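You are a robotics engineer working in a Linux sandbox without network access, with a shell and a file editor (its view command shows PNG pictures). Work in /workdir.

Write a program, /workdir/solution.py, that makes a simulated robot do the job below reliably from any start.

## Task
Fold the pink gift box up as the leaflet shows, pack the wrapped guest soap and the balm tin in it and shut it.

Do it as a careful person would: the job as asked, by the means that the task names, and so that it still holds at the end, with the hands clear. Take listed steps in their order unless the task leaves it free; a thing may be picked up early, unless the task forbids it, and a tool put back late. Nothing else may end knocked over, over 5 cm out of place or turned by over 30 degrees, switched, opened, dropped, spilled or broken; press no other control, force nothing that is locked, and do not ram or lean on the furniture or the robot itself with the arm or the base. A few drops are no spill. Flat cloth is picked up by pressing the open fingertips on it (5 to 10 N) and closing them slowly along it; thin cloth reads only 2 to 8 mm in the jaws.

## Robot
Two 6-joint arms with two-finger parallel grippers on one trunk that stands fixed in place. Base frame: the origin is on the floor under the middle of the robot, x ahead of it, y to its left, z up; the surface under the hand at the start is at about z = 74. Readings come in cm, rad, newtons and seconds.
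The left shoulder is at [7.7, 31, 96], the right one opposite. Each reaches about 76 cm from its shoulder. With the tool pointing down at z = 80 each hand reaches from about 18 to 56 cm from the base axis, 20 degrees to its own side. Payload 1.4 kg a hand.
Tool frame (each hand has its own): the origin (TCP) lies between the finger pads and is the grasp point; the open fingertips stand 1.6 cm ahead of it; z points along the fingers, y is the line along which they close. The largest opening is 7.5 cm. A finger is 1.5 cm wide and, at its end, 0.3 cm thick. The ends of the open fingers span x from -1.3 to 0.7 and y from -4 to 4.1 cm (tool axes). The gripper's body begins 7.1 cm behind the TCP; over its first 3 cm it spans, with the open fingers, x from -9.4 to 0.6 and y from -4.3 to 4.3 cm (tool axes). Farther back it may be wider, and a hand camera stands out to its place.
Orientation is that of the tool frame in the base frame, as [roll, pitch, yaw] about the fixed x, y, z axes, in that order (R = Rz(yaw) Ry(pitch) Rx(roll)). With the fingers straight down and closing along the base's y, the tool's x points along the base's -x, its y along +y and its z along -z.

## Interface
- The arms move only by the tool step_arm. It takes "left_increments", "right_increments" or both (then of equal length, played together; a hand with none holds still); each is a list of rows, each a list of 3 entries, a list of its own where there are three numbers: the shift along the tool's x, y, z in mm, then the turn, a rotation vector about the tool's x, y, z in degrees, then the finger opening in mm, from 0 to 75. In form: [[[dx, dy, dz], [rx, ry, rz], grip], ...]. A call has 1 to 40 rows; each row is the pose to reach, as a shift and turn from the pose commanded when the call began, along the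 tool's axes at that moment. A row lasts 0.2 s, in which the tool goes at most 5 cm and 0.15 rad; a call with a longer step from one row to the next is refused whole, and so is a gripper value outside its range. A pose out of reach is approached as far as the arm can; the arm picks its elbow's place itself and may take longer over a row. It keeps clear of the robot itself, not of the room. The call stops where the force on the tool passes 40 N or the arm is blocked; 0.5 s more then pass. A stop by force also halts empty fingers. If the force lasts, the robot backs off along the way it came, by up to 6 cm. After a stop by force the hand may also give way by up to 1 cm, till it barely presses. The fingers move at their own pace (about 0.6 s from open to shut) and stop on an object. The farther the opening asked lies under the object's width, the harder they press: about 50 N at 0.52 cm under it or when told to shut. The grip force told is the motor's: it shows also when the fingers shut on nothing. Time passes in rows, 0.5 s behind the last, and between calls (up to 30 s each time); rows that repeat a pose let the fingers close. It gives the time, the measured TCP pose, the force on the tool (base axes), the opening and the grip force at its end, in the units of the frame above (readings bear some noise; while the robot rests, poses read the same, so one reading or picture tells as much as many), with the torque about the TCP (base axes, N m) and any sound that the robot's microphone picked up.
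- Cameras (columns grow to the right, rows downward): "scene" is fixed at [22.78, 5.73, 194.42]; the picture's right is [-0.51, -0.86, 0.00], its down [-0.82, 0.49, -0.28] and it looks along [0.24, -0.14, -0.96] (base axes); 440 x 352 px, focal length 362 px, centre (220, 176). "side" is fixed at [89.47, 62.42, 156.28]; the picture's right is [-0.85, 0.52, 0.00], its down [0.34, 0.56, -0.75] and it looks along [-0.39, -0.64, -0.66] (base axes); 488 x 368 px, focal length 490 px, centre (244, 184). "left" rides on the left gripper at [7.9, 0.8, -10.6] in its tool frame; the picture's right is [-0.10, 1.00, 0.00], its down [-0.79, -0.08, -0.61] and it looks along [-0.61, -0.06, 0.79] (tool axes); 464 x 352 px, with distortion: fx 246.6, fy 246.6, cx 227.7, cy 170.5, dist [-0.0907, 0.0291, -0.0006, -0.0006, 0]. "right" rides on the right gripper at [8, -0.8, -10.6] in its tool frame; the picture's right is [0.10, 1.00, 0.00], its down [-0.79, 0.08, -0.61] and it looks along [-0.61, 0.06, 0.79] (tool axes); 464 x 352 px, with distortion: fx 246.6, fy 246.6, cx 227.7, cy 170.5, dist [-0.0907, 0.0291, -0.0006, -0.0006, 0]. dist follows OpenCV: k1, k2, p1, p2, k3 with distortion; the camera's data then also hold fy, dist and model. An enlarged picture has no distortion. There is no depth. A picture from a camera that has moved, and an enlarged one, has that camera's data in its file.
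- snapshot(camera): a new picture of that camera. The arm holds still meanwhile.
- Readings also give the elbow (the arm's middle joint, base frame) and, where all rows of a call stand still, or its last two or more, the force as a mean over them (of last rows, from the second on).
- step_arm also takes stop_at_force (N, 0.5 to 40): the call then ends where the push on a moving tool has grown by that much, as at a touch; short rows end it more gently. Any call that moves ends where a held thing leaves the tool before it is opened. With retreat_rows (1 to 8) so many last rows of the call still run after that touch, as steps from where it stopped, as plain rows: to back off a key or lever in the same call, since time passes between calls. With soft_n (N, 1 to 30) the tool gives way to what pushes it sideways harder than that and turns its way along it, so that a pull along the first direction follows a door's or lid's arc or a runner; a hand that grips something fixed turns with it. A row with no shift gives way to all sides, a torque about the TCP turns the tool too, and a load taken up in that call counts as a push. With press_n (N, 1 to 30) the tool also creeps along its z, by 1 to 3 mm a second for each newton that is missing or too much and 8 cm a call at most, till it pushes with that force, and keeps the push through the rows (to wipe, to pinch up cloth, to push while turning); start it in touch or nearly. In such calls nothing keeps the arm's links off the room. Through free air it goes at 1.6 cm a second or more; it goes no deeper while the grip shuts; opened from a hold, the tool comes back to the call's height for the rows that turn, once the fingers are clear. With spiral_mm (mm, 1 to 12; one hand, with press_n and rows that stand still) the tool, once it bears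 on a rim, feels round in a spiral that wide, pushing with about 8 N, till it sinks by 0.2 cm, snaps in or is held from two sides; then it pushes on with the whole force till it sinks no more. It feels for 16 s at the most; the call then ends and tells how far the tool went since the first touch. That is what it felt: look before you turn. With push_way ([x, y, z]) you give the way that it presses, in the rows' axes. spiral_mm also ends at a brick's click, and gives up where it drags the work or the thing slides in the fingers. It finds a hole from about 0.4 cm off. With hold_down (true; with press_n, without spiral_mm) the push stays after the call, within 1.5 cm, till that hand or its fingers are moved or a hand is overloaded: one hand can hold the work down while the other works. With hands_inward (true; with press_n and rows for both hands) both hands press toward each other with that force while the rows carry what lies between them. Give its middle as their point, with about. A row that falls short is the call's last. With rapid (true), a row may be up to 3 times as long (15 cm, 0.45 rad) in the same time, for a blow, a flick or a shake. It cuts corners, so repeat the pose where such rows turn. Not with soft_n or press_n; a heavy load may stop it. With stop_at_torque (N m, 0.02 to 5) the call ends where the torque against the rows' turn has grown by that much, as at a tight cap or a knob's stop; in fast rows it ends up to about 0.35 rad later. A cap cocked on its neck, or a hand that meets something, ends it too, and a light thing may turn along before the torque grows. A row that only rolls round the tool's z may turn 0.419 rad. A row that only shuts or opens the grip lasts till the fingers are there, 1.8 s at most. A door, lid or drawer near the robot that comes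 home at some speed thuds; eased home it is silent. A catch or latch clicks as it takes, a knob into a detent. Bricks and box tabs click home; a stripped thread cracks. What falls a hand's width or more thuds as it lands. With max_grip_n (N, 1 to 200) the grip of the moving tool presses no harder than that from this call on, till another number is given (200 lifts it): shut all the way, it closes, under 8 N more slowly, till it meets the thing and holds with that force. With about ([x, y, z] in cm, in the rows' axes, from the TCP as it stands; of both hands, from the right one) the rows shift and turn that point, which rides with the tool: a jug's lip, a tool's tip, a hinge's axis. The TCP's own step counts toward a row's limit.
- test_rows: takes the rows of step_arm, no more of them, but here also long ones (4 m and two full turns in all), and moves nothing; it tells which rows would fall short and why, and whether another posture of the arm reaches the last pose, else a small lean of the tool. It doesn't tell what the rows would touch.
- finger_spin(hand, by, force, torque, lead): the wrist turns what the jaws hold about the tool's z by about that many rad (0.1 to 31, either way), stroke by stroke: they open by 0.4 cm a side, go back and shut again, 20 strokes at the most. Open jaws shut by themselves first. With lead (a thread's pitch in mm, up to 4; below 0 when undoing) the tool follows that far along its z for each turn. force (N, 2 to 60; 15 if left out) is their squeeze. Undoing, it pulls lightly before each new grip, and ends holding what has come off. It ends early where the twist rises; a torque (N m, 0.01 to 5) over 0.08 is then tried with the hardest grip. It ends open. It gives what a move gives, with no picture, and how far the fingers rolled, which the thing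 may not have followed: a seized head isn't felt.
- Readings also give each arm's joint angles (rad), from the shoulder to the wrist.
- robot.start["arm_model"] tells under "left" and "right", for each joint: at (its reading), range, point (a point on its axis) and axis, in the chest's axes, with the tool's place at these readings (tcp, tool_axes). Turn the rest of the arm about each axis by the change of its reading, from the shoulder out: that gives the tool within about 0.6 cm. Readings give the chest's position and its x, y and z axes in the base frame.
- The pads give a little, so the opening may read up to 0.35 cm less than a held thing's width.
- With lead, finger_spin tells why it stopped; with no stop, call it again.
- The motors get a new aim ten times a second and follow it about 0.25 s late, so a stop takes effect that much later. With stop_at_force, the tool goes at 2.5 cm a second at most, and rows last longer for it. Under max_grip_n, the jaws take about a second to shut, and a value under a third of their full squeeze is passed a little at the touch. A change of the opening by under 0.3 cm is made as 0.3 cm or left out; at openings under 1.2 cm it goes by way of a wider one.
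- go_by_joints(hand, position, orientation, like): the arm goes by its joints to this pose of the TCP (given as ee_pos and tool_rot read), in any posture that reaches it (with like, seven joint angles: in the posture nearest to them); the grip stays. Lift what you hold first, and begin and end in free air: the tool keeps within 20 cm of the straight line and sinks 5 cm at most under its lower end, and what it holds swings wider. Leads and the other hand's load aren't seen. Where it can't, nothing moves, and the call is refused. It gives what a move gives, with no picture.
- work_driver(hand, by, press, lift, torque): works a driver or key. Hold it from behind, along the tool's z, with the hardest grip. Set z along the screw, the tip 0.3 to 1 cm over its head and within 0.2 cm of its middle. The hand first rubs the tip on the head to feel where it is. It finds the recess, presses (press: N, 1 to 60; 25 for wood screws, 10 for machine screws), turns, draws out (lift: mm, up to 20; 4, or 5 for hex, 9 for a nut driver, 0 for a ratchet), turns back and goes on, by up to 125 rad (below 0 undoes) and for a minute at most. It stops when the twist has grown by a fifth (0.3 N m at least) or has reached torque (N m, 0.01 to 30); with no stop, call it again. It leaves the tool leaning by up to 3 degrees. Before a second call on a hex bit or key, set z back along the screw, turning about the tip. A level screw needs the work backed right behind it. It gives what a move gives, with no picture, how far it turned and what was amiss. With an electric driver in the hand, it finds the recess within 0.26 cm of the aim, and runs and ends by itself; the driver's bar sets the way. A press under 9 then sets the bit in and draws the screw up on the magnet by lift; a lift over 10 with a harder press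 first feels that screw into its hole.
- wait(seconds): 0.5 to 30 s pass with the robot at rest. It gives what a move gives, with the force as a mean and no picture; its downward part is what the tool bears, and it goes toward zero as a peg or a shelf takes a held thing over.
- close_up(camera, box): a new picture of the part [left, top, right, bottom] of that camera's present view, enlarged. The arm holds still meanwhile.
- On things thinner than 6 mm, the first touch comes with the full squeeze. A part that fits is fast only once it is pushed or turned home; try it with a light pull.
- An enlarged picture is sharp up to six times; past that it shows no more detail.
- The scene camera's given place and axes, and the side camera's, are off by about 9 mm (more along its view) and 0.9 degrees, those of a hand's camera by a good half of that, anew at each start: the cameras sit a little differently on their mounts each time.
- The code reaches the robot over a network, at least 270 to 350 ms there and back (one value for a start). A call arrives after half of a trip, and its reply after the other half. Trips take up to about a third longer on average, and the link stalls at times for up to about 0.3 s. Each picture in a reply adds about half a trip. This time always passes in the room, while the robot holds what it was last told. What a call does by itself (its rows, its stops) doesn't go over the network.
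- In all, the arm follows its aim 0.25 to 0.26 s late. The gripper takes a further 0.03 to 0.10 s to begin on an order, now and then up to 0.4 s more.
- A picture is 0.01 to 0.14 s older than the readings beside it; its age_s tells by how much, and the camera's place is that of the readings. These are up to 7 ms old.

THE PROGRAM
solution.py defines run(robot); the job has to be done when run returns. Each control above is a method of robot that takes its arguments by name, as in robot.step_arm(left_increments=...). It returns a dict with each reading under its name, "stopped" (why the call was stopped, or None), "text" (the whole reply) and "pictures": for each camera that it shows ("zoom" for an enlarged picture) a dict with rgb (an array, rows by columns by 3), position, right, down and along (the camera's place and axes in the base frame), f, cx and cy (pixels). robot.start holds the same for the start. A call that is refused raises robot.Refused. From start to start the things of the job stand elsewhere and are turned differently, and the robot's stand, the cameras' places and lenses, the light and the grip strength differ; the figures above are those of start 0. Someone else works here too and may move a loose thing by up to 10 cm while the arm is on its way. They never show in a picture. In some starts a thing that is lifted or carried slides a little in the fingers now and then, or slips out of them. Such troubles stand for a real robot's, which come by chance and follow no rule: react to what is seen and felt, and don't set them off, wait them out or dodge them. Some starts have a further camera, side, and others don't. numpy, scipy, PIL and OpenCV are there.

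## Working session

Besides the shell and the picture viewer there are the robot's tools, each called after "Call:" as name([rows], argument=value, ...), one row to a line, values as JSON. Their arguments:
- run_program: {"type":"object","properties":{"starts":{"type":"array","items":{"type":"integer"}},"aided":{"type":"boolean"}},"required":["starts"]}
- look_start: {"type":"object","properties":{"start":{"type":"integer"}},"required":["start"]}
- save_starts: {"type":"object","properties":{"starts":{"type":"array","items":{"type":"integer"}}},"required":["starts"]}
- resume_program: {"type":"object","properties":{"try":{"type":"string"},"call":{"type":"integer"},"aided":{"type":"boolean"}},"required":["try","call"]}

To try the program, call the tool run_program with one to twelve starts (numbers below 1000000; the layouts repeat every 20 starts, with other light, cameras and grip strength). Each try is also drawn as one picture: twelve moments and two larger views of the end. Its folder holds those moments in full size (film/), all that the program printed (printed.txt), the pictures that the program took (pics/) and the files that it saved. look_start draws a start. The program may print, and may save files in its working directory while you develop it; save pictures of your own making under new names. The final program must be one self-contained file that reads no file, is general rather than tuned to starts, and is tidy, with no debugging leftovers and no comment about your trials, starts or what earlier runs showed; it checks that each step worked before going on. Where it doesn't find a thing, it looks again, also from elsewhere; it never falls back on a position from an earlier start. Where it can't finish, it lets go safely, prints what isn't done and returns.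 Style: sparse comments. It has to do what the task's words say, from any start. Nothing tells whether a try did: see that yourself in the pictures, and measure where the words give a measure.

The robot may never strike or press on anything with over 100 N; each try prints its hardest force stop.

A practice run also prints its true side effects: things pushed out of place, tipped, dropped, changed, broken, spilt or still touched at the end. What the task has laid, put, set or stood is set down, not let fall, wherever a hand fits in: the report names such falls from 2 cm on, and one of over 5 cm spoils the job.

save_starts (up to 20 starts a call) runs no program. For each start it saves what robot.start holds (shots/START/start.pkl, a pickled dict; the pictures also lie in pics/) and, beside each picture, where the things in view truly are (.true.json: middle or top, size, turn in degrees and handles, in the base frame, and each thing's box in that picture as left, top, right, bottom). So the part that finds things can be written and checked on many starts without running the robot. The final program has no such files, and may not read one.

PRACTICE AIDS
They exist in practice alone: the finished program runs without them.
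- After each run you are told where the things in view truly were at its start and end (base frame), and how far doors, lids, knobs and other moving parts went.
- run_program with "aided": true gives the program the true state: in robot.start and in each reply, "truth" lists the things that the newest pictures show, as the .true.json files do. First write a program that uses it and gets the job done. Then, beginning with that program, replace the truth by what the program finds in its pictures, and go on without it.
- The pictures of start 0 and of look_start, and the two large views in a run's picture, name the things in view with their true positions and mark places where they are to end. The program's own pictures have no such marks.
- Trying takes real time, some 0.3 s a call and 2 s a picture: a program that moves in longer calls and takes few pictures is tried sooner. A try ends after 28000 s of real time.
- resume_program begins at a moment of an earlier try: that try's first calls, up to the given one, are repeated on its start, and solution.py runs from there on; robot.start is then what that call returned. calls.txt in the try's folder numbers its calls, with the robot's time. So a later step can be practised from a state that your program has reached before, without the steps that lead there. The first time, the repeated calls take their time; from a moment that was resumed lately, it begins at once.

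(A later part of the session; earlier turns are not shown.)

```bash
cd /workdir && wc -l src/*.py dev.py && cat mk.sh
```

```text
   88 src/10_geom.py
   91 src/20_box.py
  199 src/30_vision.py
  187 src/40_arm.py
  241 src/50_rig.py
  160 src/55_plan.py
  192 src/60_moves.py
  207 src/70_job.py
   87 dev.py
 1452 total
#!/bin/bash
# mk.sh [experiment]: build solution.py
if [ -z "$1" ]; then cat src/*.py > solution.py; else cat src/[1-8]*.py dev.py ex/$1.py > solution.py; fi
python -m py_compile solution.py
```

```bash
cd /workdir && cat src/10_geom.py src/20_box.py src/40_arm.py
```

```text
import cv2
import numpy as np
from numpy.linalg import inv, norm
from scipy.optimize import least_squares
from scipy.spatial import cKDTree
from scipy.spatial.transform import Rotation

TABLE = 74.0
DOWN = np.diag([-1.0, 1, -1])


class Trouble(Exception):
    """A step could not be done."""


# ---------------------------------------------------------------- geometry

def rmat(w):
    return Rotation.from_rotvec(w).as_matrix()


def rvec(R):
    return Rotation.from_matrix(R).as_rotvec()


def rx(a):
    return rmat(np.radians([a, 0, 0]))


def ry(a):
    return rmat(np.radians([0, a, 0]))


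def rz(a):
    return rmat(np.radians([0, 0, a]))


def sin(a):
    return np.sin(np.radians(a))


def cos(a):
    return np.cos(np.radians(a))


def wrap(a):
    return (a + 180) % 360 - 180


def pose(R=np.eye(3), p=(0, 0, 0)):
    T = np.eye(4)
    T[:3, :3], T[:3, 3] = R, p
    return T


def shift(x=0, y=0, z=0):
    return pose(p=(x, y, z))


def nudge(x):
    return pose(rmat(x[3:6]), x[:3])


def twist(T):
    return np.r_[T[:3, 3], rvec(T[:3, :3])]


def about(point, R):
    return pose(R, point - R @ point)


def apply(T, points):
    return np.asarray(points) @ T[:3, :3].T + T[:3, 3]


def spread(poses, points):
    return points @ np.swapaxes(poses[..., :3, :3], -1, -2) + poses[..., None, :3, 3]


def blend(A, B, t):
    R = A[:3, :3] @ rmat(t * rvec(A[:3, :3].T @ B[:3, :3]))
    return pose(R, (1 - t) * A[:3, 3] + t * B[:3, 3])


def cuboid(xs, ys, zs):
    return np.array([(x, y, z) for x in xs for y in ys for z in zs], float)


# ---------------------------------------------------------------- the box
# Box axes: u toward the lid, v to the left, z up. A state holds the floor's
# x, y and yaw and, under each panel's name, the fold of its crease in degrees.

CARD = 0.3
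SIDES = {1: 'L', -1: 'R'}


def make_panels():
    """Each panel's parent, a point on its crease, the crease's axis and its outline in the flat blank."""
    def flip(points, su, sv):
        return [(su * u, sv * v) for u, v in points]

    ear = [(5.95, 8.5), (5.95, 13.25), (6.4, 13.65), (10.7, 13.65), (12.15, 11.1), (12.25, 8.5)]
    wing = [(12.6, 7.7), (12.85, 8.8), (13.5, 10.1), (14.5, 11.4), (15.8, 12.55), (17.3, 13.55),
            (20.5, 13.55), (22.5, 7.7)]
    outer = [(-5.78, 8.82), (5.78, 8.82), (5.78, 15.63), (-5.78, 15.63)]
    top = [(-5.35, 15.63), (5.35, 15.63), (5.35, 16.32), (-5.35, 16.32)]
    inner = [(-5.35, 16.32), (5.35, 16.32), (5.1, 23.0), (-5.1, 23.0)]
    corner = [(27.4 + 2 * sin(a), 5.3 + 2 * cos(a)) for a in (0, 30, 60, 90)]
    notch = [(-12.45 + 1.05 * sin(a), 1.05 * cos(a)) for a in (0, 45, 90, 135, 180)]
    panels = {
        'floor': (None, (0, 0), (1, 0), [(-5.65, -8.82), (5.65, -8.82), (5.65, 8.82), (-5.65, 8.82)]),
        'front': ('floor', (-5.65, 0), (0, 1), [(-5.65, -8.5), (-5.65, 8.5), (-12.45, 8.5), *notch, (-12.45, -8.5)]),
        'back': ('floor', (5.65, 0), (0, -1), [(5.65, -8.5), (5.65, 8.5), (12.45, 8.5), (12.45, -8.5)]),
        'lid': ('back', (12.45, 0), (0, -1), [(12.45, -7.75), (12.45, 7.75), (23.3, 7.75), (23.3, -7.75)]),
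        'tuck': ('lid', (23.3, 0), (0, -1), [(23.3, -7.3), (23.3, 7.3), *corner, *flip(corner, 1, -1)[::-1]])}
    for k, side in SIDES.items():
        panels['front ear' + side] = ('front', (0, 8.5 * k), (k, 0), flip(ear, -1, k))
        panels['back ear' + side] = ('back', (0, 8.5 * k), (k, 0), flip(ear, 1, k))
        panels['wing' + side] = ('lid', (0, 7.7 * k), (k, 0), flip(wing, 1, k))
        panels['outer' + side] = ('floor', (0, 8.82 * k), (k, 0), flip(outer, 1, k))
        panels['top' + side] = ('outer' + side, (0, 15.63 * k), (k, 0), flip(top, 1, k))
        panels['inner' + side] = ('top' + side, (0, 16.32 * k), (k, 0), flip(inner, 1, k))
    return panels


PANELS = make_panels()
NAMES = list(PANELS)
OUTLINES = [np.c_[p[3], np.zeros(len(p[3]))] for p in PANELS.values()]


def box_axes(state):
    return pose(rz(state['yaw']), (state['x'], state['y'], TABLE))


def panel_frames(state):
    """For each panel, the map from the flat blank to the base frame."""
    frames = {None: box_axes(state) @ shift(z=CARD / 2)}
    for name, (parent, pivot, axis, _) in PANELS.items():
        R = rmat(np.array([*axis, 0.0]) * np.radians(state.get(name, 0)))
        frames[name] = frames[parent] @ about(np.array([*pivot, 0.0]), R)
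    return np.array([frames[name] for name in NAMES])


def panel_corners(state):
    return [apply(T, outline) for T, outline in zip(panel_frames(state), OUTLINES)]


def make_rim(spacing=0.5):
    """Points along all outlines and slots: their panels, places and outward normals."""
    rows = []
    for i, outline in enumerate(OUTLINES):
        poly = outline[:, :2]
        after = np.roll(poly, -1, 0)
        turn = np.sign(np.sum(poly[:, 0] * after[:, 1] - poly[:, 1] * after[:, 0]))
        for a, b in zip(poly, after):
            t = (b - a) / norm(b - a)
            n = max(1, int(norm(b - a) / spacing))
            rows += [[i, *(a + (k + 0.5) / n * (b - a)), turn * t[1], -turn * t[0]] for k in range(n)]
    for u in (-2.93, 2.93):
        for v in (-8.17, 8.17):
            for du in (-0.7, -0.35, 0, 0.35, 0.7):
                rows += [[0, u + du, v + 0.23, 0, -1], [0, u + du, v - 0.23, 0, 1]]
            rows += [[0, u + 1.17, v, -1, 0], [0, u - 1.17, v, 1, 0]]
    rows = np.array(rows)
    return rows[:, 0].astype(int), rows[:, 1:3], rows[:, 3:5]


def half_planes(outline):
    hull = cv2.convexHull(np.float32(outline[:, :2]))[:, 0].astype(float)
    t = np.roll(hull, -1, 0) - hull
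    n = np.c_[t[:, 1], -t[:, 0]] / norm(t, axis=1)[:, None]
    n *= np.sign(np.sum(n * (hull - hull.mean(0)), 1))[:, None]
    return n, np.sum(n * hull, 1)


RIM_PANEL, RIM_UV, RIM_OUT = make_rim()
BOUNDS = [half_planes(outline) for outline in OUTLINES]


# ---------------------------------------------------------------- the arms
# A hand's pose is that of the tool's axes at the middle of the fingertips.

TIP = shift(z=1.6)
BEAM = cuboid((-6, 16), (-43, 43), (82, 89.3))
SHOULDER = cuboid((0, 12), (25, 35), (89, 103))
BALL = cuboid((-1, 0, 1), (-1, 0, 1), (-1, 0, 1))
BALL = BALL[BALL.any(1)] / norm(BALL[BALL.any(1)], axis=1)[:, None]

# Errors of an arm: joint zeros, sag under weight, base shift and tilt, camera shift and turn.
USUAL_ERROR = np.r_[np.zeros(6), 0.001, 0.001, 0.005, 0.011, np.zeros(11)]
ERROR_SPREAD = np.r_[[0.02] * 6, 0.003, 0.003, 0.01, 0.01, [0.4] * 3, [0.005] * 2, [0.8] * 3, [0.012] * 3]
JOINT_STIFFNESS = np.array([80, 80, 80, 10, 10, 10.0])


class Step:
    """A hand's pose, its opening in cm (None: as before), and the force and torque (N cm) that it should exert."""

    def __init__(self, pose, grip=None, force=(0, 0, 0), torque=(0, 0, 0)):
        self.pose, self.grip, self.force, self.torque = pose, grip, np.array(force, float), np.array(torque, float)

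    def toward(self, other, t):
        return Step(blend(self.pose, other.pose, t), self.grip + t * (other.grip - self.grip),
                    self.force + t * (other.force - self.force), self.torque + t * (other.torque - self.torque))

    def push(self, force, point):
        """The same step with a further force, exerted at that point."""
        return Step(self.pose, self.grip, self.force + force, self.torque + np.cross(point - self.pose[:3, 3], force))

    def placed(self, T):
        return Step(T @ self.pose, self.grip, T[:3, :3] @ self.force, T[:3, :3] @ self.torque)


def hand_hulls(width):
    """Convex parts of a hand in its own axes: fingers, body, motor, stalk and camera."""
    parts = []
    for k in (-1, 1):
        rings = [cuboid((x, 0.6), (k * width / 2, k * (width / 2 + thick)), (z,))
                 for z, x, thick in ((0, -0.6, 0.3), (-5, -3.8, 1.6), (-8.7, -8.5, 2.2))]
        parts += [np.r_[rings[0], rings[1]], np.r_[rings[1], rings[2]]]
    return parts + [cuboid((-9.4, 0.6), (-4.3, 4.3), (-8.7, -12)), cuboid((-8, -0.8), (-3.6, 3.6), (-12, -19)),
                    cuboid((0, 8), (-1.3, 1.3), (-11.5, -14)), cuboid((6.5, 11), (-2.6, 2.6), (-11, -15.5))]


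def hand_balls(width):
    """Balls that fill a hand, as rows of x, y, z and radius in its own axes."""
    balls = []
    for z in (-0.15, -0.9, -1.7, -2.7, -3.8, -5, -6.3, -7.6):
        r, x = (np.interp(-z, (0, 5, 8.7), values) for values in ((0.15, 0.8, 1.1), (-0.6, -3.8, -8.5)))
        balls += [(x, k * (width / 2 + r), z, r) for x in np.linspace(x + r, 0.6 - r, 2 + int(-z / 2.6)) for k in (-1, 1)]
    balls += [(*p, 1.8) for p in cuboid((-7.8, -4.4, -1), (-2.7, 0, 2.7), (-10.4,))]
    balls += [(x, 0, -12.6, 1.3) for x in (1.5, 3.5, 5.5)]
    return np.array(balls + [(8.7, 0, -13, 2.3), (-4.4, 0, -14, 3.8), (-4.4, 0, -18.2, 4)])


class Arm:
    """An arm's kinematics, its errors, its readings and the pose it was last told."""

    def __init__(self, start, name):
        self.name, self.side = name, 1 if name == 'left' else -1
        model = start['arm_model'][name]
        chest = pose(np.array(start['chest axes']).T, start['chest position'])
        self.live = [i for i, axis in enumerate(model['axis']) if any(axis)]
        self.zero, self.range = np.array(model['at'])[self.live], np.array(model['range'])[self.live]
        self.points = apply(chest, np.array(model['point'])[self.live])
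        axes = np.array(model['axis'])[self.live] @ chest[:3, :3].T
        self.axes = axes / norm(axes, axis=1)[:, None]
        self.skews = np.cross(np.eye(3), self.axes[:, None])
        self.home = chest @ pose(Rotation.from_matrix(np.array(model['tool_axes']).T).as_matrix(), model['tcp'])
        T, p, _ = self.chain(np.radians([0, 0, 90, 0, 90, 0]))
        self.shoulder, self.offset = np.r_[p[0, :2], p[1, 2]], p[1, 0] - p[0, 0]
        self.upper, self.fore, self.neck = norm(p[2] - p[1]), norm(p[3] - p[2]), p[4, 0] - p[3, 0]
        self.crook = np.arctan2(p[3, 2] - p[2, 2], p[3, 0] - p[2, 0])
        self.wrist = apply(inv(T @ TIP), p[3] + (self.neck, 0, 0))
        self.error = USUAL_ERROR.copy()
        self.note(start)
        self.mount = inv(self.read) @ camera_pose(start['pictures'][name])
        self.aim, self.step = self.read, Step(self.now(), self.width)

    def note(self, reply):
        self.q = np.array(reply[self.name + '_joint angles'])[self.live]
        self.read = pose(Rotation.from_euler('xyz', reply[self.name + '_tool_rot']).as_matrix(),
                         reply[self.name + '_ee_pos'])
        self.width, self.force = reply[self.name + '_width'], np.array(reply[self.name + '_wrist_force'])

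    def chain(self, q):
        """The tool's pose and each joint's point and axis, for one set of joint angles or many."""
        angles = (q - self.zero)[..., None, None]
        R = np.eye(3) + np.sin(angles) * self.skews + (1 - np.cos(angles)) * (self.skews @ self.skews)
        links = np.zeros(q.shape + (4, 4))
        links[..., :3, :3], links[..., 3, 3] = R, 1
        links[..., :3, 3] = self.points - (R @ self.points[..., None])[..., 0]
        for j in range(1, 6):
            links[..., j, :, :] = links[..., j - 1, :, :] @ links[..., j, :, :]
        points = (links[..., :3, :3] @ self.points[..., None])[..., 0] + links[..., :3, 3]
        return links[..., 5, :, :] @ self.home, points, (links[..., :3, :3] @ self.axes[..., None])[..., 0]

    def balls(self, poses, width):
        """Centres and radii of balls that fill the hand and the forearm at these poses."""
        hand, q = hand_balls(width), self.joints(poses)[0]
        centres = spread(poses, hand[:, :3])
        swing, slope = -self.side * q[:, 0], np.cumsum(q[:, 1:4], 1)

        def toward(angle):
            return np.c_[np.sin(angle) * np.cos(swing), np.sin(angle) * np.sin(swing), np.cos(angle)]

        elbow = self.shoulder + self.offset * toward(np.pi / 2) + self.upper * toward(slope[:, 0])
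        elbow += 4 * toward(slope[:, 1] - np.pi / 2)
        wrist, motor = centres[:, -1] - self.neck * toward(slope[:, 2]), centres[:, -1] + 6.3 * toward(slope[:, 2] - np.pi / 2)
        links = [motor, (motor + wrist) / 2] + [wrist + t * (elbow - wrist) for t in np.linspace(0, 1, 7)]
        return np.concatenate([centres, np.stack(links, 1)], 1), np.r_[hand[:, 3], 4.2, 3.5, [4.5] * 7]

    def joints(self, poses):
        """Joint angles for hand poses, and the room left to the limits in rad (below 0: out of reach)."""
        R = poses[..., :3, :3]
        w = poses[..., :3, 3] + R @ self.wrist - self.shoulder
        swing = np.arctan2(w[..., 1], w[..., 0])
        c, s = np.cos(swing)[..., None], np.sin(swing)[..., None]
        ahead, aside = c * R[..., 0, :] + s * R[..., 1, :], c * R[..., 1, :] - s * R[..., 0, :]
        pitch = np.arctan2(-R[..., 2, 2], ahead[..., 2])
        pitch = np.where(pitch < -np.pi / 2, pitch + 2 * np.pi, pitch)
        r = np.hypot(w[..., 0], w[..., 1]) - self.offset - self.neck * np.cos(pitch)
        z = w[..., 2] + self.neck * np.sin(pitch)
        span = np.hypot(r, z)
        bend = np.arccos(np.clip((span ** 2 - self.upper ** 2 - self.fore ** 2) / (2 * self.upper * self.fore), -1, 1))
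        lean = np.arctan2(r, z) - np.arctan2(self.fore * np.sin(bend), self.upper + self.fore * np.cos(bend))
        q = np.stack([-self.side * swing, lean, bend + self.crook, pitch - lean - bend - self.crook + np.pi / 2,
                      np.pi / 2 + self.side * np.arcsin(np.clip(aside[..., 2], -1, 1)),
                      self.side * np.arctan2(-aside[..., 0], aside[..., 1])], -1)
        room = np.minimum(q - self.range[:, 0], self.range[:, 1] - q).min(-1)
        return q, np.minimum(room, (self.upper + self.fore - 0.5 - span) / 10)

    def loads(self, q):
        """Rough torques of the arm's own weight on its joints, but for the first and the last."""
        T, p, axes = self.chain(q)
        hand = spread(T, np.array([[-4.35, 0, -9]]))
        centres = np.concatenate([(p[..., 1:3, :] + p[..., 2:4, :]) / 2, p[..., 4:, :], hand], -2)
        borne = np.triu(np.ones((4, 5))) * (1.3, 1.0, 0.45, 0.4, 0.7)
        levers = borne @ centres - borne.sum(1)[:, None] * p[..., 1:5, :]
        return np.sum(np.cross(levers, (0, 0, -0.0981)) * axes[..., 1:5, :], -1)

    def sag(self, q, error, loads=None):
        """How far the joints truly are from their readings."""
        loads = self.loads(q) if loads is None else loads
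        return error[:6] + (error[6:10] * loads) @ np.eye(6)[1:5]

    def base(self, error):
        return shift(*error[10:13]) @ about(self.shoulder, rmat([*error[13:15], 0]))

    def true_tool(self, q, error, loads=None):
        return self.base(error) @ self.chain(q + self.sag(q, error, loads))[0]

    def now(self):
        """Where the hand truly is."""
        return self.true_tool(self.q, self.error) @ inv(self.chain(self.q)[0]) @ self.read @ TIP

    def camera(self):
        return self.now() @ inv(TIP) @ self.mount @ nudge(self.error[15:])

    def give(self, q, force, torque):
        """How far the joints yield under a load at the fingertips."""
        T, points, axes = self.chain(q)
        return (np.cross(axes, (T @ TIP)[..., None, :3, 3] - points) @ force + axes @ torque) / 100 / JOINT_STIFFNESS

    def told(self, poses, force, torque):
        """The hand poses to command so that the hand truly comes to these, exerting that force and torque."""
        q = self.joints(inv(self.base(self.error)) @ poses)[0]
        q = q - self.sag(q, self.error)
        return self.chain(q + self.give(q, force, torque))[0] @ inv(self.true_tool(q, self.error)) @ poses

    def order(self, step):
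        return self.told(step.pose, step.force, step.torque) @ inv(TIP)

    def forget_aim(self):
        self.aim, self.step = self.read, Step(self.now(), self.step.grip)

    def hulls(self, own_view=False):
        T = self.now()
        parts = [apply(T, part) for part in hand_hulls(self.width)]
        if own_view:
            return parts[:5]
        _, p, axes = self.chain(self.q)
        crook = p[2] - 4 * np.cross(axes[2], p[3] - p[2]) / self.fore
        p = [p[1], p[2], crook, p[3], apply(T, self.wrist), p[4] + (p[4] - apply(T, self.wrist)) / 4]
        return parts + [np.r_[a + 5.5 * BALL, b + 5.5 * BALL] for a, b in zip(p, p[1:])]
```

```bash
cd /workdir && cat src/30_vision.py src/50_rig.py
```

```text
# ---------------------------------------------------------------- pictures

def sample(image, px):
    px = np.float32(px)
    return cv2.remap(image, px[..., 0], px[..., 1], cv2.INTER_LINEAR, borderMode=cv2.BORDER_REPLICATE)


def camera_pose(picture):
    R = np.array([picture['right'], picture['down'], picture['along']]).T
    return pose(Rotation.from_matrix(R).as_matrix(), picture['position'])


class View:
    """A picture with its camera's pose T, its pinkness and the parts that the robot hides."""

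    def __init__(self, picture, T):
        self.rgb, self.T = picture['rgb'], T
        self.h, self.w = self.rgb.shape[:2]
        self.f, self.dist = picture['f'], picture.get('dist')
        self.centre = np.array([picture['cx'], picture['cy']]) - 0.5
        R, G, B = cv2.split(cv2.GaussianBlur(self.rgb.astype(np.float32), (0, 0), 0.8) + 8)
        gate = np.clip((np.log(B / G) + 0.3) / 0.15, 0, 1) * np.clip((0.95 - np.log(R / G)) / 0.2, 0, 1)
        self.pink = np.maximum(R + B - 2 * G, 0) * gate
        self.card = (np.log(R / G) > 0.2) & (gate > 0.5) & (R > B) & (self.pink > 15)
        self.hidden = np.zeros((self.h, self.w), np.uint8)

    def depth(self, points):
        return (points - self.T[:3, 3]) @ self.T[:3, 2]

    def project(self, points, T=None):
        T = self.T if T is None else T
        Q = (points - T[:3, 3]) @ T[:3, :3]
        x, y = (Q[..., i] / np.maximum(Q[..., 2], 0.5) for i in (0, 1))
        if self.dist is not None:
            k1, k2, p1, p2 = self.dist[:4]
            r2 = np.minimum(x * x + y * y, 2.5)
            k = 1 + k1 * r2 + k2 * r2 * r2
            x, y = (x * k + 2 * p1 * x * y + p2 * (r2 + 2 * x * x),
                    y * k + 2 * p2 * x * y + p1 * (r2 + 2 * y * y))
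        return np.stack([x, y], -1) * self.f + self.centre

    def shows(self, points, border=3):
        px = self.project(points)
        ok = (self.depth(points) > 3) & (px > border).all(-1) & (px < np.array([self.w, self.h]) - border - 1).all(-1)
        ok[ok] = self.hidden[px[ok][:, 1].astype(int), px[ok][:, 0].astype(int)] == 0
        return ok

    def on_plane(self, px, z):
        xy = (np.asarray(px, float).reshape(-1, 2) - self.centre) / self.f
        if self.dist is not None:
            xy = cv2.undistortPoints(xy[:, None], np.eye(3), np.array(self.dist))[:, 0]
        rays = np.c_[xy, np.ones(len(xy))] @ self.T[:3, :3].T
        return self.T[:3, 3] + rays * ((z - self.T[2, 3]) / rays[:, 2])[:, None]

    def hide(self, hulls, grow=4):
        for points in hulls:
            points = points[self.depth(points) > 1.5]
            if len(points) > 2:
                hull = cv2.convexHull(np.clip(self.project(points), -5000, 5000).astype(np.int32))
                cv2.fillConvexPoly(self.hidden, hull, 1)
                cv2.polylines(self.hidden, [hull], True, 1, 2 * grow)


class TableMap:
    """A grid over the table; rows run along x and columns along y."""

    def __init__(self, cell, z=TABLE):
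        self.cell, self.origin = cell, np.array([-15.0, -85.0])
        X, Y = np.meshgrid(np.arange(-15, 100, cell), np.arange(-85, 70, cell), indexing='ij')
        self.points = np.stack([X, Y, np.full_like(X, z)], -1)

    def pixels(self, points):
        return ((np.asarray(points)[..., :2] - self.origin) / self.cell)[..., ::-1]

    def draw(self, view, image):
        return sample(image, view.project(self.points))


def find_blank(view, near=None):
    """The place of the flat blank that fits the card seen best, and how much of it shows as card."""
    grid = TableMap(0.6, TABLE + CARD)
    seen = view.shows(grid.points)
    evidence = (grid.draw(view, np.float32(view.card)) * 2 - 1) * seen
    allowed = np.ones_like(seen) if near is None else norm(grid.points[..., :2] - (near['x'], near['y']), axis=-1) < 8
    best = (-np.inf, None)
    for yaw in np.arange(-180, 180, 3) if near is None else near['yaw'] + np.arange(-10, 11, 2):
        shape = np.zeros((105, 105), np.float32)
        for corners in panel_corners({'x': 0, 'y': 0, 'yaw': yaw}):
            cv2.fillPoly(shape, [np.int32(np.round(corners[:, 1::-1] / grid.cell + 52))], 1)
        score = np.where(allowed, cv2.filter2D(evidence, -1, shape, borderType=cv2.BORDER_CONSTANT), -np.inf)
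        at = np.unravel_index(np.argmax(score), score.shape)
        if score[at] / shape.sum() > best[0]:
            best = (score[at] / shape.sum(), {'x': grid.points[at][0], 'y': grid.points[at][1], 'yaw': float(yaw)})
    return best[1], best[0]


def ray_hits(frames, eye, points):
    """The part of the way from the eye to each point at which each panel is met."""
    hits = np.full((len(frames), len(points)), np.inf)
    for i, (T, (normals, limits)) in enumerate(zip(frames, BOUNDS)):
        e, d = (eye - T[:3, 3]) @ T[:3, :3], (points - eye) @ T[:3, :3]
        t = (np.sign(e[2]) * CARD / 2 - e[2]) / np.where(abs(d[:, 2]) < 1e-9, 1e-9, d[:, 2])
        inside = ((e[:2] + t[:, None] * d[:, :2]) @ normals.T < limits + 0.03).all(1) & (t > 0)
        hits[i, inside] = t[inside]
    return hits


def place_points(frames, panel, local):
    return np.einsum('nij,nj->ni', frames[panel, :3, :3], local) + frames[panel, :3, 3]


class Rim:
    """The card's edges that a view should show, matched to the edges found up to reach pixels off."""

    def __init__(self, view, state, reach):
        self.view = view
        frames, eye = panel_frames(state), view.T[:3, 3]
        facing = np.sign(np.einsum('ij,ij->i', eye - frames[:, :3, 3], frames[:, :3, 2]))
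        local = np.c_[RIM_UV, facing[RIM_PANEL] * CARD / 2]
        P = place_points(frames, RIM_PANEL, local)
        out = np.einsum('nij,nj->ni', frames[RIM_PANEL, :3, :2], RIM_OUT)
        px = view.project(P)
        along = view.project(P + 0.05 * np.cross(frames[RIM_PANEL, :3, 2], out)) - px
        normal = np.c_[along[:, 1], -along[:, 0]] / (norm(along, axis=1)[:, None] + 1e-9)
        breadth = np.sum(normal * (view.project(P + 0.05 * out) - px), 1) * 20
        normal *= np.sign(breadth)[:, None]
        ok = view.shows(P) & (abs(breadth) * view.depth(P) > 0.15 * view.f)
        distance = norm(P - eye, axis=1)
        hits = ray_hits(frames, eye, P - 0.1 * out)
        hits[RIM_PANEL, np.arange(len(P))] = np.inf
        ok &= (hits.min(0) - 1) * distance > -0.25
        hits = ray_hits(frames, eye, P + 0.4 * out)
        hits[0, (RIM_PANEL == 0) & (abs(RIM_UV) < (5, 8.5)).all(1)] = np.inf
        ok &= (hits.min(0) - 1) * distance > 0.8
        self.panel, self.local, self.px, self.normal = RIM_PANEL[ok], local[ok], px[ok], normal[ok]
        self.seen, self.weight = self.px, np.zeros(0)
        if ok.any():
            self.match(reach)

    def match(self, reach):
        steps = np.arange(-reach - 2, reach + 3)
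        px = self.px[:, None] + steps[None, :, None] * self.normal[:, None]
        m, hidden = sample(self.view.pink, px), sample(self.view.hidden, px) > 0
        drop = m[:, 1:-3] - m[:, 3:-1] + 0.5 * (m[:, :-4] - m[:, 4:])
        drop /= 1.5 * np.maximum(m[:, :-4], m[:, 1:-3]) + 20
        drop[hidden[:, 4:] | hidden[:, :-4]] = 0
        steps = steps[2:-2]
        k = np.clip(np.argmax(drop * (1 - 0.4 * (steps / reach) ** 2), 1), 1, len(steps) - 2)
        a, b, c = (drop[np.arange(len(k)), k + j] for j in (-1, 0, 1))
        offset = steps[k] + np.clip(0.5 * (a - c) / np.minimum(a - 2 * b + c, -1e-6), -1, 1)
        self.seen = self.px + offset[:, None] * self.normal
        self.weight = np.clip((b - 0.1) / 0.25, 0, 1)

    def error(self, frames, T=None):
        px = self.view.project(place_points(frames, self.panel, self.local), T)
        return np.sum((px - self.seen) * self.normal, 1)


def robust_fit(error, weight, x, sigma, scale, rounds=2):
    """Fits x, held toward zero by sigma; returns x and its information matrix."""
    for _ in range(rounds):
        e = error(x)
        J = np.stack([(error(x + 1e-3 * s * d) - e) / (1e-3 * s) for s, d in zip(sigma, np.eye(len(x)))], 1)
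        step = np.zeros(len(x))
        for _ in range(4):
            w = weight / (1 + ((e + J @ step) / scale) ** 2) ** 2 / (2 * scale) ** 2
            H = J.T @ (J * w[:, None]) + np.diag(sigma ** -2.0)
            step = -np.linalg.solve(H, J.T @ (w * e) + x / sigma ** 2)
        x = x + step
    return x, H


def locate_camera(view, state):
    """Moves the view's camera till the box fits; returns the pose's information matrix, or None."""
    start, frames, x = view.T, panel_frames(state), np.zeros(6)
    for reach in (24, 14, 8, 4, 3):
        rim = Rim(view, state, reach)
        if len(rim.weight) < 80:
            return None
        x, H = robust_fit(lambda x: rim.error(frames, start @ nudge(x)), rim.weight, x,
                          np.repeat([1.5, 0.05], 3), reach / 3)
        view.T = start @ nudge(x)
    return H if np.mean((rim.weight > 0.3) & (abs(rim.error(frames)) < 2)) > 0.65 else None


def fingertip_ray(picture):
    """Where the one dark finger in an enlarged picture ends, on the camera's unit plane."""
    f, level = picture['f'], cv2.GaussianBlur(picture['rgb'].max(2), (0, 0), 1.0)
    quarter = len(level) // 4
    dark = level < 0.6 * np.percentile(level[-quarter:], 5) + 0.4 * np.median(level[:quarter])
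    n, labels, stats, _ = cv2.connectedComponentsWithStats(
        cv2.morphologyEx(np.uint8(dark), cv2.MORPH_OPEN, np.ones((5, 5))))
    if n < 2:
        return None
    rows, cols = np.nonzero(labels == 1 + np.argmax(stats[1:, 4]))
    end = rows < rows.min() + 0.01 * f
    return np.array([cols[end].mean() + 0.5 - picture['cx'], rows[end].mean() - 0.006 * f + 0.5 - picture['cy']]) / f


def hand_points(width):
    parts = hand_hulls(width)
    return np.concatenate([np.unique((p[:, None] + p[None]).reshape(-1, 3) / 2, axis=0) for p in parts])


HAND = hand_points(7.5)


def beam_gap(poses):
    """The room between hands at these poses and the beam or the shoulders on it."""
    points = np.einsum('...ij,nj->...ni', poses[..., :3, :3], HAND) + poses[..., None, :3, 3]
    points[..., 1] = abs(points[..., 1])
    return np.min([norm(np.maximum(0, np.maximum(block.min(0) - points, points - block.max(0))), axis=-1).min(-1)
                   for block in (BEAM, SHOULDER)], 0)


def row_count(A, B, pace, turn):
    way = twist(inv(A) @ B)
    return max(norm(way[:3]) / pace, np.degrees(norm(way[3:])) / turn)


def lowest(T):
    return apply(T, HAND)[:, 2].min() - TABLE


class Rig:
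    """Moves the arms and takes pictures, allowing for the errors of arms and cameras."""

    def __init__(self, robot):
        self.robot = robot
        self.left, self.right = self.arms = Arm(robot.start, 'left'), Arm(robot.start, 'right')
        scene = robot.start['pictures']['scene']
        self.scene_picture, self.scene_pose = scene, camera_pose(scene)
        self.heard = ''

    def other(self, arm):
        return self.right if arm is self.left else self.left

    def play(self, rows, free=False, **options):
        """Runs a row of steps with each arm; False if the motion was cut short."""
        orders = {arm: [(arm.aim, arm.step.grip)] for arm in rows}
        for i in range(max(len(steps) for steps in rows.values())):
            steps = {arm: r[min(i, len(r) - 1)] for arm, r in rows.items()}
            ends = {arm: (orders[arm][-1][0], arm.order(step)) for arm, step in steps.items()}
            count = int(max(row_count(*e, 4.7, 8.2) for e in ends.values())) + 1
            for arm, step in steps.items():
                orders[arm] += [(blend(*ends[arm], (n + 1) / count), step.grip) for n in range(count)]
                arm.step = step
        for first in range(1, len(orders[arm]), 40):
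            arguments = dict(options)
            for arm, all_rows in orders.items():
                part = all_rows[first:first + 40]
                ways = [(twist(inv(arm.aim) @ T), grip) for T, grip in part]
                arguments[arm.name + '_increments'] = [
                    [(10 * w[:3]).tolist(), np.degrees(w[3:]).tolist(), float(np.clip(10 * grip, 0, 75))]
                    for w, grip in ways]
                arm.aim = part[-1][0]
            reply = self.robot.step_arm(**arguments)
            self.heard += reply['text']
            for arm in self.arms:
                arm.note(reply)
            if reply['stopped'] or 'out of reach' in reply['text']:
                for arm in orders:
                    arm.forget_aim()
                return False
        for arm in orders if free else ():
            arm.aim = blend(arm.aim, arm.read, 0.6)
        return True

    def move(self, paths, pace=2.0, turn=6.0, hold=1, **options):
        """Takes each hand through its steps on straight lines, in time with the other hand."""
        rows = {arm: [arm.step] for arm in paths}
        for i in range(max(len(path) for path in paths.values())):
            legs = {}
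            for arm, path in paths.items():
                a, b = rows[arm][-1], path[min(i, len(path) - 1)]
                legs[arm] = a, Step(b.pose, a.grip if b.grip is None else b.grip, b.force, b.torque)
            count = int(max(max(row_count(a.pose, b.pose, pace, turn), norm(a.force - b.force) / 2.5)
                            for a, b in legs.values())) + 1
            for arm, (a, b) in legs.items():
                rows[arm] += [a.toward(b, (n + 1) / count) for n in range(count)]
        return self.play({arm: r[1:] + r[-1:] * hold for arm, r in rows.items()}, **options)

    def route(self, arm, goal, clear):
        """Poses that lead through the air to the goal, with the hand that high over the table on the way."""
        def raised(T, height):
            best = T
            for rise in np.arange(1, height - lowest(T) + 1):
                for back in range(12):
                    inward = (arm.shoulder - T[:3, 3]) * (1, 1, 0)
                    higher = shift(*(inward / norm(inward) * back + (0, 0, rise))) @ T
                    if arm.joints(higher)[1] > 0.02:
                        best = higher
                        break
            return best

        start = arm.step.pose
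        for height in np.arange(clear, 36, 3):
            a, b = raised(start, height), raised(goal, height)
            qa, qb = arm.joints(a)[0], arm.joints(b)[0]
            across = [arm.chain(qa + t * (qb - qa))[0] @ TIP for t in np.linspace(0, 1, 9)[1:-1]]
            ends = min(beam_gap(start), beam_gap(goal), 2.5)
            if beam_gap(np.array(across)).min() >= ends and min(map(lowest, across)) > clear - 2:
                break
        return [a, *across, b, goal]

    def travel(self, goals, clear=10.0):
        """Brings each hand to its step by way of the given height."""
        for _ in range(2):
            rows = {}
            for arm, goal in goals.items():
                poses = [arm.step.pose, *self.route(arm, goal.pose, clear)]
                time = np.cumsum([0] + [row_count(A, B, 3.8, 7) + 1e-6 for A, B in zip(poses, poses[1:])])
                marks = np.interp(np.linspace(0, time[-1], int(time[-1]) + 2)[1:-1], time, np.arange(len(time)))
                rows[arm] = [Step(blend(poses[int(m)], poses[int(m) + 1], m % 1), goal.grip if m > 1 else arm.step.grip)
                             for m in marks] + [goal] * 3
            if self.play(rows, free=True):
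                return
        raise Trouble('an arm could not get where it was sent')

    def look(self, arm):
        view = View(self.robot.snapshot(camera=arm.name)['pictures'][arm.name], arm.camera())
        view.hide(arm.hulls(own_view=True) + self.other(arm).hulls() + [BEAM])
        return view

    def look_down(self, centre=None, size=50.0):
        """A view from the scene camera, enlarged to that size around a point."""
        if centre is None:
            picture = self.robot.snapshot(camera='scene')['pictures']['scene']
        else:
            whole = View(self.scene_picture, self.scene_pose)
            frame = np.array([whole.w, whole.h])
            half = frame / 2 * min(1, whole.f * size / whole.depth(centre) / whole.h)
            middle = np.clip(whole.project(np.asarray(centre)), half, frame - half)
            picture = self.robot.close_up(camera='scene', box=[*map(float, middle - half), *map(float, middle + half)])
            picture = picture['pictures']['zoom']
        view = View(picture, self.scene_pose)
        view.hide(self.left.hulls() + self.right.hulls() + [BEAM], 2)
        return view

    def rest_pose(self, arm):
        return Step(pose(rz(20 * arm.side) @ ry(-20) @ DOWN, (33, 48 * arm.side, TABLE + 20)), 7.5)

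    def rest(self, *arms, clear=10.0):
        self.travel({arm: self.rest_pose(arm) for arm in arms or self.arms}, clear)


class Calibration:
    """Learns the errors of both arms and all cameras from pictures of the flat blank and of the fingertips."""

    def __init__(self, rig):
        self.rig, self.sights, self.tips = rig, [], []
        self.scene_start = camera_pose(rig.scene_picture)

    def run(self):
        rig = self.rig
        self.blank, score = find_blank(rig.look_down())
        if score < 0.4:
            raise Trouble('the flat box was not found')
        centre = apply(box_axes(self.blank), (4, 0, 0))
        if not self.sight(None, rig.look_down(centre, 56)):
            raise Trouble('the flat box was not seen clearly')
        for arm in rig.right, rig.left:
            good = 0
            for goal in self.viewpoints(arm, centre):
                rig.travel({arm: Step(goal, 7.5)}, 7)
                if self.sight(arm, rig.look(arm)):
                    good += 1
                    if good == 1:
                        self.see_fingers(arm, goal)
                    if good < 3:
                        self.solve()
            rig.rest(arm)
            if good < 4:
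                raise Trouble('the %s camera did not see the flat box' % arm.name)
        return self.solve()

    def viewpoints(self, arm, centre):
        goals, k = [], -arm.side
        for yaw, tilt, lean, distance in ((10, 10, 0, 32), (0, 0, 20, 27), (0, 40, 10, 25), (45, 15, -10, 25),
                                          (90, 5, 10, 27), (90, 30, 15, 28), (60, 35, 20, 27)):
            R = rx(k * tilt) @ ry(-lean) @ rz(k * yaw) @ DOWN
            eye = pose(R) @ inv(TIP) @ arm.mount
            T = pose(R, centre - eye[:3, 3] - distance * eye[:3, 2])
            T = shift(z=max(0, 6 - lowest(T))) @ T
            moves = cuboid(range(-16, 17, 2), range(-24, 25, 2), range(0, 13, 3))
            poses = np.array([shift(*m) @ T for m in moves[np.argsort(norm(moves, axis=1))]])
            poses = poses[arm.joints(poses)[1] > 0.12]
            goals += [P for P in poses[:200] if beam_gap(P) > 3.5][:1]
        return goals

    def sight(self, arm, view):
        seen, _ = find_blank(view, self.blank)
        if sum(a is arm for a, *_ in self.sights) >= 2:
            seen = self.blank
        H = locate_camera(view, seen)
        if H is not None:
            scatter = inv(H) / 4 + np.diag([0.03] * 3 + [0.001] * 3) ** 2
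            posture = (arm.q, arm.loads(arm.q)) if arm else None
            self.sights.append((arm, posture, inv(view.T) @ box_axes(seen), np.linalg.cholesky(inv(scatter)).T))
        return H is not None

    def see_fingers(self, arm, goal):
        for grip, box, k in (7.5, [110, 110, 200, 190], -1), (7.5, [255, 110, 345, 190], 1), (0, [185, 110, 275, 190], 0):
            if grip != arm.step.grip:
                self.rig.move({arm: [Step(goal, grip)]}, hold=4)
            ray = fingertip_ray(self.rig.robot.close_up(camera=arm.name, box=box)['pictures']['zoom'])
            if ray is not None:
                self.tips.append((arm, (0.6, k * (arm.width / 2 + 0.13), 1.4), ray))

    def solve(self):
        """Fits all errors at once; returns the blank's place."""
        arms, blank = self.rig.arms, self.blank
        scatter = np.r_[ERROR_SPREAD, ERROR_SPREAD, [1.0] * 3, [0.016] * 3, 10, 10, 10]

        def unpack(x):
            x = x * scatter
            return (dict(zip(arms, x[:42].reshape(2, 21) + USUAL_ERROR)), self.scene_start @ nudge(x[42:48]),
                    {key: blank[key] + d for key, d in zip(('x', 'y', 'yaw'), x[48:])})

        def misfit(x):
            errors, scene, state = unpack(x)
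            to_box, parts = inv(box_axes(state)), [x]
            for arm, posture, box_seen, weight in self.sights:
                eye = scene
                if arm:
                    eye = arm.true_tool(posture[0], errors[arm], posture[1]) @ arm.mount @ nudge(errors[arm][15:])
                parts.append(weight @ twist(box_seen @ to_box @ eye))
            for arm, tip, ray in self.tips:
                p = apply(inv(arm.mount @ nudge(errors[arm][15:])), tip)
                parts.append((p[:2] / p[2] - ray) / 0.002)
            return np.concatenate(parts)

        fit = least_squares(misfit, np.zeros(len(scatter)), method='lm', max_nfev=4 * len(scatter), diff_step=None)
        errors, self.rig.scene_pose, self.blank = unpack(fit.x)
        for arm in arms:
            arm.error = errors[arm]
        self.misfit = np.sqrt(np.mean(fit.fun ** 2))
        return self.blank
```

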